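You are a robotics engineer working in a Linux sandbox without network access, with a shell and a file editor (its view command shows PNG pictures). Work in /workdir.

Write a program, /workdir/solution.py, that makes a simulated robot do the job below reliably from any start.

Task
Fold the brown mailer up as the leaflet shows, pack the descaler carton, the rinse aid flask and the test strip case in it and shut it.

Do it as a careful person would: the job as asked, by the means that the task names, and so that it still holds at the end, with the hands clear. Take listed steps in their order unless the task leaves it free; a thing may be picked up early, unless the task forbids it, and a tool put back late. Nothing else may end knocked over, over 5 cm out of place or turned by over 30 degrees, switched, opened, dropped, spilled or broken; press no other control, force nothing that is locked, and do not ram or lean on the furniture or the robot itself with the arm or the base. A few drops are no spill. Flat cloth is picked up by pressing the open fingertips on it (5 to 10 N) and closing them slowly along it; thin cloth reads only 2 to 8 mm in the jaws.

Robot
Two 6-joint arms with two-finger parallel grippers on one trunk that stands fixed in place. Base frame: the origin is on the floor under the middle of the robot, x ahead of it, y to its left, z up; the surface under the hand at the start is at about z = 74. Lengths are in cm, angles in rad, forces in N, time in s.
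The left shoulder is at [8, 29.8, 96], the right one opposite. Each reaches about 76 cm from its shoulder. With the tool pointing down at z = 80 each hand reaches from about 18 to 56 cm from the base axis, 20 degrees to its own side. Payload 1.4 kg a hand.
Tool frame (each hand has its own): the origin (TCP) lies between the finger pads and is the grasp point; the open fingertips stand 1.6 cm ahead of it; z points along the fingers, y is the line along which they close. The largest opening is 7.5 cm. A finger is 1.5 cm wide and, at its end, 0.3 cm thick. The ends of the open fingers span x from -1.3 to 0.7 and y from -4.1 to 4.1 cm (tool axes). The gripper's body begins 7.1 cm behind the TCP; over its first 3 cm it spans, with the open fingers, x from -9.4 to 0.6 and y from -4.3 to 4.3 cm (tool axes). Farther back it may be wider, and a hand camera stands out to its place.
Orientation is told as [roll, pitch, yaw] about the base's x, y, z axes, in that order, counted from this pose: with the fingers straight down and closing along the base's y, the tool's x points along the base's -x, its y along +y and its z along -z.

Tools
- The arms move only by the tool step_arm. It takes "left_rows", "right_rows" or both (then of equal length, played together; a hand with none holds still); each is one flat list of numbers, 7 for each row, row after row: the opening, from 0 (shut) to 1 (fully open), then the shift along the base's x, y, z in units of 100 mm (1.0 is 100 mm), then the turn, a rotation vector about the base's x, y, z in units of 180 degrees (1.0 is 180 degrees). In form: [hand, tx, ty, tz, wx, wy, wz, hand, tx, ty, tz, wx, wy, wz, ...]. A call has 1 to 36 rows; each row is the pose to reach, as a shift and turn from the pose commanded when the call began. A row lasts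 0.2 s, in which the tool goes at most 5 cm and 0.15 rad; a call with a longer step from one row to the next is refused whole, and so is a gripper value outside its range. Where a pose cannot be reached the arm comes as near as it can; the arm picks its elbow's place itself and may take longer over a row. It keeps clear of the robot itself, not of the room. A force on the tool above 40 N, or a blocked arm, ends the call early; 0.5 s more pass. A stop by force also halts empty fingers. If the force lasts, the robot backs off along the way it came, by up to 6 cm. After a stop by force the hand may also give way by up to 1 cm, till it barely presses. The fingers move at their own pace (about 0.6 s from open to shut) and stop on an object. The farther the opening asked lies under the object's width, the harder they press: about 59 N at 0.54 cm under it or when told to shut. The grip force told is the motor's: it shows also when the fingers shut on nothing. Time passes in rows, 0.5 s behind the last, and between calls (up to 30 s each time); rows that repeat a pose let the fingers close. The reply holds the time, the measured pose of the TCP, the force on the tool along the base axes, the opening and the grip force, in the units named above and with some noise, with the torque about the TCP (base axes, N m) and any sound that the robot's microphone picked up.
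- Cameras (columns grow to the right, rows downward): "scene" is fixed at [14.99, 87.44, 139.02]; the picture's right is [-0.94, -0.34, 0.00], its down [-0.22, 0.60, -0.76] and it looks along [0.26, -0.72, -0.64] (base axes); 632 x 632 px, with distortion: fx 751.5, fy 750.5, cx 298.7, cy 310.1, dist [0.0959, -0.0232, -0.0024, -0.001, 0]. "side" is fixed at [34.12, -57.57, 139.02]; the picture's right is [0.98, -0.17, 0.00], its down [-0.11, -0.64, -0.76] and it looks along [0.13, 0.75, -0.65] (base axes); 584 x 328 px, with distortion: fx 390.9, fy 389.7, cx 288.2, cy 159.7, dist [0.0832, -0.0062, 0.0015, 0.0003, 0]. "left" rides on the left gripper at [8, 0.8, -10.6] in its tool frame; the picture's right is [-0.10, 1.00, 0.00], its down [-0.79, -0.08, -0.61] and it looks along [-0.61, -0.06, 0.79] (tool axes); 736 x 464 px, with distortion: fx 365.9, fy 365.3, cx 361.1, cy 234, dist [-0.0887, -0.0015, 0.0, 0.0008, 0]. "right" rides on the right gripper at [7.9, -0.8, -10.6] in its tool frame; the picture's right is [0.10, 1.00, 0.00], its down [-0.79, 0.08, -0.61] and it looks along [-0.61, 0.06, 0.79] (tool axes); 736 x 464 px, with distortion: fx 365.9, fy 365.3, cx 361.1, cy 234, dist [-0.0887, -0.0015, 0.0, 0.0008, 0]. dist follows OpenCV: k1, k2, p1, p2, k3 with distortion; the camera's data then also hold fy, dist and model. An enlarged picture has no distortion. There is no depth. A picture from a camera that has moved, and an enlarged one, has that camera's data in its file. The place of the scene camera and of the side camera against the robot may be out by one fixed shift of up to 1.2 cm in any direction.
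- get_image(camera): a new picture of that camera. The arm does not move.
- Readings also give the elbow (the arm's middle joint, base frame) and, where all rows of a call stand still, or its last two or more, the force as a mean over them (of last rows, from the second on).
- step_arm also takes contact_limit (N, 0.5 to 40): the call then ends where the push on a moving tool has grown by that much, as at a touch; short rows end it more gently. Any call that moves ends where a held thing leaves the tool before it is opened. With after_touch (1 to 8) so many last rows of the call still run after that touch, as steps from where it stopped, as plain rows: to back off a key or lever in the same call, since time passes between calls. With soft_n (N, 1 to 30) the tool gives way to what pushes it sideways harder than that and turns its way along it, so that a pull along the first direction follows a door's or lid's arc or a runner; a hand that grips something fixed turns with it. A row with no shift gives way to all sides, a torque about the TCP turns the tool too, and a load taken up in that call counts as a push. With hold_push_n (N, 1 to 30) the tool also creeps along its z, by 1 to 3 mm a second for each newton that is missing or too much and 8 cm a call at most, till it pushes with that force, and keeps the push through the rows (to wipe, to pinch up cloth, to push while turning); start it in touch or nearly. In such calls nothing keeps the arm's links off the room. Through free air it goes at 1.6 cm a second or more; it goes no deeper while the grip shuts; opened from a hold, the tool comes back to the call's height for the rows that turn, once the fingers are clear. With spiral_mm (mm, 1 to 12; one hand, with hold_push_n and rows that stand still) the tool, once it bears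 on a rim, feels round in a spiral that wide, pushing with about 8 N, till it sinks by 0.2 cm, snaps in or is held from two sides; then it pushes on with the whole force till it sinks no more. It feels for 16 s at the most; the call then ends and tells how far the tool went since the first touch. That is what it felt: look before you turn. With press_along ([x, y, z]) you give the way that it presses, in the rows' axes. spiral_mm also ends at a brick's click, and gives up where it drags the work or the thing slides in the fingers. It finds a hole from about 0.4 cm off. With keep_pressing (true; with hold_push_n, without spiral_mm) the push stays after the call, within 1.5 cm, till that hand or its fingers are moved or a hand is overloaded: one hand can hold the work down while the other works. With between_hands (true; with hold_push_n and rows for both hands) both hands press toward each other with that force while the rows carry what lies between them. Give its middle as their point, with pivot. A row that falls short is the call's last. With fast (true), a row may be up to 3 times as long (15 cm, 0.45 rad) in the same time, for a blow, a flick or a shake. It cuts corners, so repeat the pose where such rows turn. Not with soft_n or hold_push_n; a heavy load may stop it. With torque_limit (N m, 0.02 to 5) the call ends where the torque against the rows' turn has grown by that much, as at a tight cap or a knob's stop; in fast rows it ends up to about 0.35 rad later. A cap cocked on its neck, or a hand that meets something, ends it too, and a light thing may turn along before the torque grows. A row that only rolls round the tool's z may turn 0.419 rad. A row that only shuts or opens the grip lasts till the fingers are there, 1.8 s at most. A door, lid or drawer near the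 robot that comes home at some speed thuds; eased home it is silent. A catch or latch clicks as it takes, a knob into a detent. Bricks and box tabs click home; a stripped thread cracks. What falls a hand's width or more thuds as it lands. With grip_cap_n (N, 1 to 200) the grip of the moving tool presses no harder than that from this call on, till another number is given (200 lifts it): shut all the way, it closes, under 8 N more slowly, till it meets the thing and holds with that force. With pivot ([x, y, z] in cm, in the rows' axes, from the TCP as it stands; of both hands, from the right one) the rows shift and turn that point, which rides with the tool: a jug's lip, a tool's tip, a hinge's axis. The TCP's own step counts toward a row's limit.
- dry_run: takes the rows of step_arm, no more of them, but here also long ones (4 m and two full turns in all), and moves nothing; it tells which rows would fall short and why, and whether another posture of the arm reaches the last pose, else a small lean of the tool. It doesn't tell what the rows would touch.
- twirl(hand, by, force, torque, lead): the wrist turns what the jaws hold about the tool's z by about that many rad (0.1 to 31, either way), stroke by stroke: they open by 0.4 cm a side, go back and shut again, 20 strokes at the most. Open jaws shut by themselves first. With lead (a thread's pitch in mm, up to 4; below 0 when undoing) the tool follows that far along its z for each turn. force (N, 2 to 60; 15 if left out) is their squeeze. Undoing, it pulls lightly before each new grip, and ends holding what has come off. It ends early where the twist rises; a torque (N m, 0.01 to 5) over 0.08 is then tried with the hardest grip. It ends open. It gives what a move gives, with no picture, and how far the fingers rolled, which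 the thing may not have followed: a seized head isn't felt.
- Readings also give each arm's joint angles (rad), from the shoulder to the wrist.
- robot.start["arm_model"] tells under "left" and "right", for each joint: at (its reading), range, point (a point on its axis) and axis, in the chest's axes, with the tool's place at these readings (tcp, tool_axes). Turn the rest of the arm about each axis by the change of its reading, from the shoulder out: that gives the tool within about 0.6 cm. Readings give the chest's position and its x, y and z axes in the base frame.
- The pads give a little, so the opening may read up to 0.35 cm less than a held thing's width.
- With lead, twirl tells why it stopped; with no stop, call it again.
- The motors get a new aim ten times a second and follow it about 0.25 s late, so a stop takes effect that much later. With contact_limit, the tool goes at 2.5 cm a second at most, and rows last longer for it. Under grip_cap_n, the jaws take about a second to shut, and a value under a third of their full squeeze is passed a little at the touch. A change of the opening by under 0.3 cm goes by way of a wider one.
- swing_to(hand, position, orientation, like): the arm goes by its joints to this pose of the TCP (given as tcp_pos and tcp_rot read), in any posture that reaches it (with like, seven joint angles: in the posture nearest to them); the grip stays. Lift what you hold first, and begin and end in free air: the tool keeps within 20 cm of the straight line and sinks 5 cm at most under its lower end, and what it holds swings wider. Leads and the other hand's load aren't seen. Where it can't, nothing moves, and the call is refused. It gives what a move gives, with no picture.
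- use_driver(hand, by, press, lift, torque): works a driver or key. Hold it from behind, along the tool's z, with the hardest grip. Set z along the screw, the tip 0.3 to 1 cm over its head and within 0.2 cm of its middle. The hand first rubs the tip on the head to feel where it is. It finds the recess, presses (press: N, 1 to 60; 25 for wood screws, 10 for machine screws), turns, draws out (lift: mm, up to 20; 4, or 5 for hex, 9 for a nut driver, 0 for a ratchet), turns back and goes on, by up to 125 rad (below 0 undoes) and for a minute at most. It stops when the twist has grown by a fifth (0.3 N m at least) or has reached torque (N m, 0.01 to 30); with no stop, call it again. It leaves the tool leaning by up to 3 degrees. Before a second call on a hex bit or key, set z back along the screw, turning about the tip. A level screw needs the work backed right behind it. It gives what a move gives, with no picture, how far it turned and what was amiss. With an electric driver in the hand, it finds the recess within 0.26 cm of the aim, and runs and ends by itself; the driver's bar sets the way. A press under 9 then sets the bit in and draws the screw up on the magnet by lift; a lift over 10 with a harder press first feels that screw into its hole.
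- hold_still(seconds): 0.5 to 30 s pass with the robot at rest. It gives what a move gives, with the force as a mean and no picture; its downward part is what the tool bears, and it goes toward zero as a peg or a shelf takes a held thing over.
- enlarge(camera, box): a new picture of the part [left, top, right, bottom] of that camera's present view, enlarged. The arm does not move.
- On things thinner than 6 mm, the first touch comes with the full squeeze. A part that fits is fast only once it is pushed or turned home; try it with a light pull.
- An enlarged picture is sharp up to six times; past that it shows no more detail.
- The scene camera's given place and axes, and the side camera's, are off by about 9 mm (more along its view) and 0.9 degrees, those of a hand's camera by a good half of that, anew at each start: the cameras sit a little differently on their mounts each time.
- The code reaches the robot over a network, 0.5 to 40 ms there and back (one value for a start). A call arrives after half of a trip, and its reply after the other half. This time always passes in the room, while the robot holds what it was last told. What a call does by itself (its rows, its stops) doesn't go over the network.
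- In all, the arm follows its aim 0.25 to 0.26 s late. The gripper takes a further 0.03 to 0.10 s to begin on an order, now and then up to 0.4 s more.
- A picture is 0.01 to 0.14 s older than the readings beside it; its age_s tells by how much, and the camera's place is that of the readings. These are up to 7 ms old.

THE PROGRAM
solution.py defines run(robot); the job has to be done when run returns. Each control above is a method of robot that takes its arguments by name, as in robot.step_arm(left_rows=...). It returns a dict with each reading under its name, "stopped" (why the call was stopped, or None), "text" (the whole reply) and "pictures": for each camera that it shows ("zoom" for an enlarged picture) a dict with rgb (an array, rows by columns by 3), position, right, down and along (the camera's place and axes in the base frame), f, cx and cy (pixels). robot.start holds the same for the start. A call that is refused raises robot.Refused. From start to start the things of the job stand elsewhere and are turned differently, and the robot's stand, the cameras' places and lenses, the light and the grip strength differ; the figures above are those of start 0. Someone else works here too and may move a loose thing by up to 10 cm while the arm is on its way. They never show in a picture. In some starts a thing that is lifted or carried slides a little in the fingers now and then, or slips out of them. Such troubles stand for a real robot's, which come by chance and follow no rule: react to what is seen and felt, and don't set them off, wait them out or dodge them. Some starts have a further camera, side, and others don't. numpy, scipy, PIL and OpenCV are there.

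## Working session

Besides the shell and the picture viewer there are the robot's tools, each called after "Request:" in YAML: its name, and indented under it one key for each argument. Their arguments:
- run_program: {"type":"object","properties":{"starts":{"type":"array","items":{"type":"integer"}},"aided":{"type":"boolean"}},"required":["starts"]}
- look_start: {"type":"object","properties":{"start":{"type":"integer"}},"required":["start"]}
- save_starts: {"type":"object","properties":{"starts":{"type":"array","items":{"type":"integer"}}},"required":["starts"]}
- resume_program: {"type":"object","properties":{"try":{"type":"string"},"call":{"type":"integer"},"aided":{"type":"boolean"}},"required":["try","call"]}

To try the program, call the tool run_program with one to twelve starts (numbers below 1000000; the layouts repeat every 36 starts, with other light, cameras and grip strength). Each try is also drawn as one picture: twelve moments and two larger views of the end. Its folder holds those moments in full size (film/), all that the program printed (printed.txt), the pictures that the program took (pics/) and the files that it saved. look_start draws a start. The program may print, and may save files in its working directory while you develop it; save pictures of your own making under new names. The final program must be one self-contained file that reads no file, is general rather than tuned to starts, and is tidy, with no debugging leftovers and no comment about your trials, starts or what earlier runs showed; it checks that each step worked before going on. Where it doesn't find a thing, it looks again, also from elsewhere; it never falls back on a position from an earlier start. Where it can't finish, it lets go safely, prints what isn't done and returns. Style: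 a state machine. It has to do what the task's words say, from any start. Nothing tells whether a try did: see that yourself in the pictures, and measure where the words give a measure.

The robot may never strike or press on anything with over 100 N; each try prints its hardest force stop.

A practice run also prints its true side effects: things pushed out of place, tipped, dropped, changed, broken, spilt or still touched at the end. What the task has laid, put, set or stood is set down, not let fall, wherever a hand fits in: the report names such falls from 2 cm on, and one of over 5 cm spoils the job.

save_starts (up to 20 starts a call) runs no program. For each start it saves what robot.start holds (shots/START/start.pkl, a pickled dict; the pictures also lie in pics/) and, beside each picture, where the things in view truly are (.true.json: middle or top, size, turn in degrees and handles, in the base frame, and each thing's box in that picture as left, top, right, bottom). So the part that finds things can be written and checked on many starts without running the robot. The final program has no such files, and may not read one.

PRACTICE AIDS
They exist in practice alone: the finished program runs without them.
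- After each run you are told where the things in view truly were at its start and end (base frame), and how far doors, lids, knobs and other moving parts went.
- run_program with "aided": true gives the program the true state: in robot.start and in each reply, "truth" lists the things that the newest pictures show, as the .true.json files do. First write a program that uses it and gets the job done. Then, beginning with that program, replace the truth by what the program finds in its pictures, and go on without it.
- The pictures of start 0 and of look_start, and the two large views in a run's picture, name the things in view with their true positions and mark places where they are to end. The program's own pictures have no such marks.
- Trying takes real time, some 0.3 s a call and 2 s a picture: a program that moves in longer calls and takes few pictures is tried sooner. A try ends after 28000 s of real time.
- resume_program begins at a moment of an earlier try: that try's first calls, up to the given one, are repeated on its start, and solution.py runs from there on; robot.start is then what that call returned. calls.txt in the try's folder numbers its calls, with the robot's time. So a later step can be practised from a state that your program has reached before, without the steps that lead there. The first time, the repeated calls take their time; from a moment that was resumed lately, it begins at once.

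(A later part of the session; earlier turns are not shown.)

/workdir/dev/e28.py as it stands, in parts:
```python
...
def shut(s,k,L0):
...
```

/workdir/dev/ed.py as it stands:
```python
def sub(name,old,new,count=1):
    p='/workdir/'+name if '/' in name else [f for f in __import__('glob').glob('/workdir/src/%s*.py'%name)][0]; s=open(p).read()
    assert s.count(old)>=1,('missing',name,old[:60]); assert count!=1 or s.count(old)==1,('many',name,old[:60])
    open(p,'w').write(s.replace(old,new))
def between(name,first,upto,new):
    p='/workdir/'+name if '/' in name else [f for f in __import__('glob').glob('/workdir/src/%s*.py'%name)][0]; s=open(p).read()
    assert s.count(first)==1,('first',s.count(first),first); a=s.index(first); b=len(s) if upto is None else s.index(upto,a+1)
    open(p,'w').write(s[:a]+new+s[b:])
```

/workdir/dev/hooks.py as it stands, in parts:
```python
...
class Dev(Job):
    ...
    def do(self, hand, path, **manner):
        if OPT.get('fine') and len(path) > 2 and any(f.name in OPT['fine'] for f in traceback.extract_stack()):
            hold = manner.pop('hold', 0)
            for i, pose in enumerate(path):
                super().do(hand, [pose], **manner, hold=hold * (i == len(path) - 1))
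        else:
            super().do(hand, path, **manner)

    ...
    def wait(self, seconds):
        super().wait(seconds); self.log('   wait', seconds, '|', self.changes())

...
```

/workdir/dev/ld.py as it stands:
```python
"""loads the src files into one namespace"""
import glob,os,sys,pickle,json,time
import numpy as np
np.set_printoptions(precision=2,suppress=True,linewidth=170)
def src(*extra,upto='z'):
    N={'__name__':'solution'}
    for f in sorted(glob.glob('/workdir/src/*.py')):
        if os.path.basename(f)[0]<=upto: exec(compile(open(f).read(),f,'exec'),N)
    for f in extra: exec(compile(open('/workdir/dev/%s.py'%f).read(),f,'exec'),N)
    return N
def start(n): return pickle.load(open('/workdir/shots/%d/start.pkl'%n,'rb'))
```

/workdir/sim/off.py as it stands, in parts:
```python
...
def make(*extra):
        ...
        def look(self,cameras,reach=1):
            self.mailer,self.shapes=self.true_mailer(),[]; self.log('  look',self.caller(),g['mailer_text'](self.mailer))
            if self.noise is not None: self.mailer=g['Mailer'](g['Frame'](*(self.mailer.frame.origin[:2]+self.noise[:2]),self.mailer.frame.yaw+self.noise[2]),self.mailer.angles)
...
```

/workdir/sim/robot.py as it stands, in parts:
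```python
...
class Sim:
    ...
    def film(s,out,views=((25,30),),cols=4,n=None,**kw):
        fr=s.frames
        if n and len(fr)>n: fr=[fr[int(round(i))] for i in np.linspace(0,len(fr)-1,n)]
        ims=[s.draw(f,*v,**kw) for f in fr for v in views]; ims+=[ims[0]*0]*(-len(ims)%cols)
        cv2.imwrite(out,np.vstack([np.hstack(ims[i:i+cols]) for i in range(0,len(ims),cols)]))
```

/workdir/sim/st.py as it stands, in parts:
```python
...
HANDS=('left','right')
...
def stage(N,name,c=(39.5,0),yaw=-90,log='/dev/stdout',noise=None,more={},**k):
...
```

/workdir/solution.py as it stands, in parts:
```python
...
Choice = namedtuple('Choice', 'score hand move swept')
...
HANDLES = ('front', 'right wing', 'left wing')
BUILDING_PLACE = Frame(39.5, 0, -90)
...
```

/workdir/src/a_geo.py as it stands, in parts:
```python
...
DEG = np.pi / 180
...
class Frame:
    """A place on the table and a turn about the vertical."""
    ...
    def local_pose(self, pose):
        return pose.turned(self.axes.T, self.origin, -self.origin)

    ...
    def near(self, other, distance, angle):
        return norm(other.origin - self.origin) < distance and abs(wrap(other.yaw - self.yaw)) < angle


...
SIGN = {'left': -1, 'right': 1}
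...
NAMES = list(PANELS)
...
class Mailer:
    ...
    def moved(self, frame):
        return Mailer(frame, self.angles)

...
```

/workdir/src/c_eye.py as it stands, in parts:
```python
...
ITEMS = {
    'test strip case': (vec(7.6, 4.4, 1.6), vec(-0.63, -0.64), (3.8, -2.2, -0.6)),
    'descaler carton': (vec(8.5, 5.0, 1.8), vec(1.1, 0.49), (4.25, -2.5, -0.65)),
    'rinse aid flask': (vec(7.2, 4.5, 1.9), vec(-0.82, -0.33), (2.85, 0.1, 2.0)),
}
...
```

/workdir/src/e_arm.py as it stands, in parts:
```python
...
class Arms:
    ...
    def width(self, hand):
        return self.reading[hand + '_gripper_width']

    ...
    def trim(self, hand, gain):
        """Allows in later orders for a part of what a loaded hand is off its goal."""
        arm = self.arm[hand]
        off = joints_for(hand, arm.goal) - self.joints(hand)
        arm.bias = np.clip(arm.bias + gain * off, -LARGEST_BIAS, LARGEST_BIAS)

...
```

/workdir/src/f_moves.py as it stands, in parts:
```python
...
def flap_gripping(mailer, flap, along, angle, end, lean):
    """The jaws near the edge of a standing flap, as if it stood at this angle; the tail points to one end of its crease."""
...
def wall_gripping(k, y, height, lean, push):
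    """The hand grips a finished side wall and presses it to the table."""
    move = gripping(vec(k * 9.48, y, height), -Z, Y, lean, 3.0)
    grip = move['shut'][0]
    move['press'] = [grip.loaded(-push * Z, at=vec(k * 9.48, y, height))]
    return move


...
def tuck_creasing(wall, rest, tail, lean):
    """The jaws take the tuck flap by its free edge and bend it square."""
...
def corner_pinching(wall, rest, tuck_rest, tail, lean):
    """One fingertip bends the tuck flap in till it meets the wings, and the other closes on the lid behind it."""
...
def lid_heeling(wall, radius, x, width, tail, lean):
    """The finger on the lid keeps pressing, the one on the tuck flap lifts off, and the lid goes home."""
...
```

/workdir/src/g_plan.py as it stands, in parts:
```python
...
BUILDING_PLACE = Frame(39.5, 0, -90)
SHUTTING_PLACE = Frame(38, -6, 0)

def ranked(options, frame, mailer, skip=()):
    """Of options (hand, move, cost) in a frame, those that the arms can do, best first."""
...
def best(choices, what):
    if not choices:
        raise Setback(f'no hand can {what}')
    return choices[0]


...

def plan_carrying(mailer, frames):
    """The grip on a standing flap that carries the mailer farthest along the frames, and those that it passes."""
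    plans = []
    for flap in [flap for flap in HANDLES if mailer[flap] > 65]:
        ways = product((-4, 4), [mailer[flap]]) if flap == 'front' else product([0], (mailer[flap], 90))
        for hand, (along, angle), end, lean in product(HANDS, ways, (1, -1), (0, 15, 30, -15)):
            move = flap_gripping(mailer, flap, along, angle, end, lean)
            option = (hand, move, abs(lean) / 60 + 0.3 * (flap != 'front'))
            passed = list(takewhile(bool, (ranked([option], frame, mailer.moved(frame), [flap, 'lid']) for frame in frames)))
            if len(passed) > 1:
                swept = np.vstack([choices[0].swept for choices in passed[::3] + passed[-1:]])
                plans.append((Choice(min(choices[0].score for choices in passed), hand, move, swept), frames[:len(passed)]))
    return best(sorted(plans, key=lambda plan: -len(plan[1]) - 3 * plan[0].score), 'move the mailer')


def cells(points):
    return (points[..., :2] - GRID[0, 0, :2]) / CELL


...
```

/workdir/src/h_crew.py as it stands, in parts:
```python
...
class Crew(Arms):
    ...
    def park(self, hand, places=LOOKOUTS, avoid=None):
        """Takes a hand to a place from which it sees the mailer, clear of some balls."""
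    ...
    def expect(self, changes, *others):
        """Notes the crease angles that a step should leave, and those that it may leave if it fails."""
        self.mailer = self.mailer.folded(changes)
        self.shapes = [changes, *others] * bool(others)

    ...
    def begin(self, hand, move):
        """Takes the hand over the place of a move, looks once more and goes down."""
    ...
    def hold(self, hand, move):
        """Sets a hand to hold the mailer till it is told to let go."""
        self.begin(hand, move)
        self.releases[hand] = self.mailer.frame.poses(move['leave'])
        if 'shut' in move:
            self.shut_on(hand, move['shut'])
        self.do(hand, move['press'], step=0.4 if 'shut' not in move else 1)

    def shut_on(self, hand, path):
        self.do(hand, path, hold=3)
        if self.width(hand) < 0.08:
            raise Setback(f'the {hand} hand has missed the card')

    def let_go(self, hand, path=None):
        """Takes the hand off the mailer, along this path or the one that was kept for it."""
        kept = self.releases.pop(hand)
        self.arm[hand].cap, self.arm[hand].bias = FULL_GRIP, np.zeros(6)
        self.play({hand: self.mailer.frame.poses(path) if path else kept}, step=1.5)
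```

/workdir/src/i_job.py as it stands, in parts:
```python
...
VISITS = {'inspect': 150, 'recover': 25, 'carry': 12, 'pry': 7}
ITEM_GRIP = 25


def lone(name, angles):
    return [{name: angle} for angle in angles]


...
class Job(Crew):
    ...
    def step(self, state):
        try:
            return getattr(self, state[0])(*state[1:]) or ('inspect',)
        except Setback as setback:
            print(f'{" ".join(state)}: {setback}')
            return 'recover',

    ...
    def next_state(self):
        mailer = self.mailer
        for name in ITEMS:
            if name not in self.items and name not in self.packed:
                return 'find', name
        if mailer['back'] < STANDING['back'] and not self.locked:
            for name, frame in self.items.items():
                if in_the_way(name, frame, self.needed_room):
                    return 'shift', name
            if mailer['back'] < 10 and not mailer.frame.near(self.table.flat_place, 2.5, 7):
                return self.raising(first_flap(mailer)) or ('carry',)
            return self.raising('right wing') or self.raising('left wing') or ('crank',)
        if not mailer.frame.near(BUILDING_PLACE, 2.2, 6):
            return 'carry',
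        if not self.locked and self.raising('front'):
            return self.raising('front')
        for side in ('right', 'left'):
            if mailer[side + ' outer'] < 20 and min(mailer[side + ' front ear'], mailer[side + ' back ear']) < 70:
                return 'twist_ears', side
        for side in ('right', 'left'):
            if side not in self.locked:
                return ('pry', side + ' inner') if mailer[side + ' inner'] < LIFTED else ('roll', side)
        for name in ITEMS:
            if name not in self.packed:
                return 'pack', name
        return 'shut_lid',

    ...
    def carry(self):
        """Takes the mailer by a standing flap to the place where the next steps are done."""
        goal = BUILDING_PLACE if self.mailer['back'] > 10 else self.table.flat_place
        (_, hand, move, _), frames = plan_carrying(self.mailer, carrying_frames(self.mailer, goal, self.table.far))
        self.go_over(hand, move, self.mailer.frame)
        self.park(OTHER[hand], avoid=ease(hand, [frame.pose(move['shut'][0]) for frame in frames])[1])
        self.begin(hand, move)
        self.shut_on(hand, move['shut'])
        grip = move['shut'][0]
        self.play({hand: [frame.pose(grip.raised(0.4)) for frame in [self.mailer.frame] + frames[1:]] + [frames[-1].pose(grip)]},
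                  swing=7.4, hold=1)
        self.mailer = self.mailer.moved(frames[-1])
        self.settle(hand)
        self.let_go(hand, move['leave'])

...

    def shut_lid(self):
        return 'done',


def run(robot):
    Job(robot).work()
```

```bash
cd /workdir; sim/run - <<'E'
from ed import *
sub('g',"Frame(38, -6, 0)","Frame(37.5, 5, -10)")
between('g',"def plan_carrying(mailer, frames):","def cells(points):",'''def handles(mailer):
    """The grips by which the mailer may be carried, each with its cost and the panels that it may touch."""
    if mailer['right outer'] > 80:
        for hand, side, lean in product(HANDS, HANDS, (0, 15, 30)):
            yield (hand, wall_gripping(SIGN[side], 0, 4.4, lean, 0), abs(lean - 15) / 60), [name for name in NAMES if side in name]
        return
    for flap in [flap for flap in HANDLES if mailer[flap] > 65]:
        ways = product((-4, 4), [mailer[flap]]) if flap == 'front' else product([0], (mailer[flap], 90))
        for hand, (along, angle), end, lean in product(HANDS, ways, (1, -1), (0, 15, 30, -15)):
            yield (hand, flap_gripping(mailer, flap, along, angle, end, lean), abs(lean) / 60 + 0.3 * (flap != 'front')), [flap, 'lid']


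def plan_carrying(mailer, frames):
    """The grip that carries the mailer farthest along the frames, and those that it passes."""
    plans = []
    for option, skip in handles(mailer):
        passed = list(takewhile(bool, (ranked([option], frame, mailer.moved(frame), skip) for frame in frames)))
        if len(passed) > 1:
            swept = np.vstack([choices[0].swept for choices in passed[::3] + passed[-1:]])
            plans.append((Choice(min(choices[0].score for choices in passed), *option[:2], swept), frames[:len(passed)]))
    return best(sorted(plans, key=lambda plan: -len(plan[1]) - 3 * plan[0].score), 'move the mailer')


def plan_lid(mailer, make, what):
    """The lean of the left hand at which a move on the lid goes best, and that move."""
    options = [('left', make(lean), abs(lean - 15) / 50) for lean in (8, 16, 22, 28, 35)]
    return best(ranked(options, mailer.frame, mailer, NAMES), what).move


''')
sub('i',"""        if not mailer.frame.near(BUILDING_PLACE, 2.2, 6):
            return 'carry',""","""        if len(self.packed) == len(ITEMS):
            return self.shutting()
        if not mailer.frame.near(BUILDING_PLACE, 2.2, 6):
            return 'carry',""")
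sub('i',"""        for name in ITEMS:
            if name not in self.packed:
                return 'pack', name
        return 'shut_lid',
""","""        return 'pack', next(name for name in ITEMS if name not in self.packed)

    def shutting(self):
        \"\"\"The state that takes the lid further toward shut.\"\"\"
        mailer = self.mailer
        if mailer['back'] + mailer['lid'] > 172:
            return 'done',
        if not mailer.frame.near(SHUTTING_PLACE, 3, 8):
            return 'carry',
        return ('crease_tuck',) if mailer['tuck'] < 30 else ('tuck_in',)
""")
sub('i',"""        goal = BUILDING_PLACE if self.mailer['back'] > 10 else self.table.flat_place
""","""        goal = BUILDING_PLACE if self.mailer['back'] > 10 else self.table.flat_place
        goal = SHUTTING_PLACE if len(self.packed) == len(ITEMS) else goal
""")
between('i',"    def shut_lid(self):","def run(robot):",'''    def crease_tuck(self):
        """Bends the tuck flap, so that a fingertip can get behind it."""
        wall, lid = self.mailer['back'], self.mailer['back'] + self.mailer['lid']
        move = plan_lid(self.mailer, lambda lean: tuck_creasing(wall, lid, X, lean), 'bend the tuck flap')
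        self.hold('right', wall_gripping(1, -2.3, 4.9, 42, 7))
        self.begin('left', move)
        self.shut_on('left', move['shut'])
        self.expect({'lid': lid - wall + 14, 'tuck': 48}, *lone('tuck', (0, 15, 30)))
        self.do('left', move['fold'], step=1.2, swing=7.4)
        self.wait(3)
        self.do('left', move['back'], step=1.2, swing=7.4)
        self.let_go('left', move['leave'])
        return 'tuck_in',

    def tuck_in(self):
        """Pinches the tuck flap against the wings, swings the lid till the flap is inside the front wall and presses it shut."""
        if 'right' not in self.releases and self.mailer['back'] + self.mailer['lid'] < 60:
            self.hold('right', wall_gripping(1, -2.3, 4.9, 42, 7))
        self.look(['left', 'scene'])
        wall, lid, tuck = self.mailer['back'], self.mailer['back'] + self.mailer['lid'], self.mailer['tuck']
        move = plan_lid(self.mailer, lambda lean: corner_pinching(wall, lid, tuck, X, lean), 'shut the lid')
        self.begin('left', move)
        self.expect({'lid': max(68, lid + 25) - wall, 'tuck': 114}, {'lid': lid - wall + 20, 'tuck': 58})
        self.arm['left'].cap = PINCH
        for pose in move['fold']:
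            self.do('left', [pose], step=1)
            self.trim('left', 0.5)
        self.do('left', move['shut'], hold=5)
        if 'right' in self.releases:
            self.let_go('right')
        self.park('right')
        self.look(['right'])
        for pose in move['swing']:
            self.do('left', [pose], step=1)
        lean = np.arcsin(self.mailer.frame.local_pose(self.goal('left')).axes[0, 2]) / DEG
        heel = lid_heeling(wall, 6, 0, self.width('left'), X, lean)
        self.arm['left'].bias *= 0
        self.expect({'lid': 180 - wall, 'tuck': 88}, *({'lid': lid - wall, 'tuck': 60} for lid in range(100, 170, 10)))
        self.do('left', heel['lift'], step=0.5, swing=4)
        self.do('left', heel['press'], step=0.5)
        self.wait(8)
        self.let_go('left', heel['leave'])


''')
sub('i',"ITEM_GRIP = 25\n","ITEM_GRIP = 25\nPINCH = 15\n")
E
cat > /tmp/t3.py <<'E'
from st import *
N=src('hooks'); N['OPT'].update(fine=['tuck_in','crease_tuck'])
S,j=stage(N,'built',(37.5,5),-10,more={'right lid wing':float(sys.argv[1]) if sys.argv[1:] else 92})
j.packed=list(N['ITEMS']); j.story=[]
print(j.step(('crease_tuck',))); print(j.step(('tuck_in',)))
S.film('view/s.png',views=((-175,15),),cols=5,n=20,W=300,H=260)
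E
sed -n 1,40p sim/off.py; sim/run /tmp/t3.py 2>&1 | grep -v "settle\|>reach\|>park" | sed 's/  */ /g; s/\. / /g; s/\.\]/]/g; s/\[ /[/g' | cut -c1-150
```

```text
"""runs the final-style code in the offline model, with the truth in place of the cameras"""
import sys; sys.path.insert(0,'/workdir/sim')
import os
from robot import Sim,fk,ik,K as OLDK
from ld import *
from lay import layout
def swing_to(s,hand,position,orientation,like):
    s.qt[hand]=np.delete(like,2); s.cmd[hand]=fk(hand,s.qt[hand]); s.advance(0.5); return s.reply(None)
Sim.swing_to=swing_to
def make(*extra):
    N=src('hooks',*extra); g=N
    class Off(N['Dev']):
        def checkpoint(self,*a): pass
        def record(self,*a,**k): pass
        def view(self,camera): return None
        def look(self,cameras,reach=1):
            self.mailer,self.shapes=self.true_mailer(),[]; self.log('  look',self.caller(),g['mailer_text'](self.mailer))
            if self.noise is not None: self.mailer=g['Mailer'](g['Frame'](*(self.mailer.frame.origin[:2]+self.noise[:2]),self.mailer.frame.yaw+self.noise[2]),self.mailer.angles)
        def play(self,paths,**k):
            try: super().play(paths,**k)
            finally:
                S=self.robot._r; S.snap(self.caller()[-28:]); H={k:v for k,v in S.hits.items() if v[2]>0.5}
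                if H: self.log('        hits','; '.join('%s/%s %.0fN'%(*k,v[2]) for k,v in H.items()))
                S.hits={}
        def survey(self):
            for h in g['HANDS']: self.restart(h,self.width(h))
            self.look(()); self.note_items(())
            self.table=g['Table']([g['View'](p) for p in start(self.n0)['pictures'].values()],self.mailer.outline()+[g['item_corners'](k,f) for k,f in self.items.items()])
            self.needed_room=self.table.working_room(self.mailer,g['first_flap'](self.mailer))
        def note_items(self,views,names=g['ITEMS']):
            for k in names:
                if k in self.robot.truth: self.items[k]=g['find_item'](None,k)[0]
    def job(S,n0=0,log='/dev/stdout',noise=None):
        N['OPT']['log']=log; j=Off(S); j.n0=n0; j.story=[]; j.noise=noise
        N['find_item']=lambda view,name,floor=0:(g['Frame'](*j.robot.truth[name]['centre'][:2],j.robot.truth[name]['yaw']),1.0)
        return j
    N['job']=job; return N
def sim_for(n,**k):
    T=layout(n); m=T['brown mailer']
    return Sim(m['centre'][:2],m['yaw'],{k:(*T[k]['centre'][:2],T[k]['yaw']) for k in ('descaler carton','rinse aid flask','test strip case')},**k)
Traceback (most recent call last):
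 File "/tmp/t3.py", line 3, in <module>
 S,j=stage(N,'built',(37.5,5),-10,more={'right lid wing':float(sys.argv[1]) if sys.argv[1:] else 92})
 ~~~~~^^^^^^^^^^^^^^^^^^^^^^^^^^^^^^^^^^^^^^^^^^^^^^^^^^^^^^^^^^^^^^^^^^^^^^^^^^^^^^^^^^^^^^^^^^^
 File "/workdir/sim/st.py", line 21, in stage
 j=N['job'](S,0,log,noise); j.locked=set(sides)
 ~^^^^^^^
KeyError: 'job'
```

```bash
cd /workdir; wc -l src/*; ls runs | tail -5; cat /tmp/t3.py
```

```text
   291 src/a_geo.py
   145 src/b_kin.py
   415 src/c_eye.py
   111 src/d_cal.py
   182 src/e_arm.py
   333 src/f_moves.py
   258 src/g_plan.py
   147 src/h_crew.py
   409 src/i_job.py
  2291 total
066_start7
067_start7
068_start7
069_start7
070_start7
from st import *
N=src('hooks'); N['OPT'].update(fine=['tuck_in','crease_tuck'])
S,j=stage(N,'built',(37.5,5),-10,more={'right lid wing':float(sys.argv[1]) if sys.argv[1:] else 92})
j.packed=list(N['ITEMS']); j.story=[]
print(j.step(('crease_tuck',))); print(j.step(('tuck_in',)))
S.film('view/s.png',views=((-175,15),),cols=5,n=20,W=300,H=260)
```

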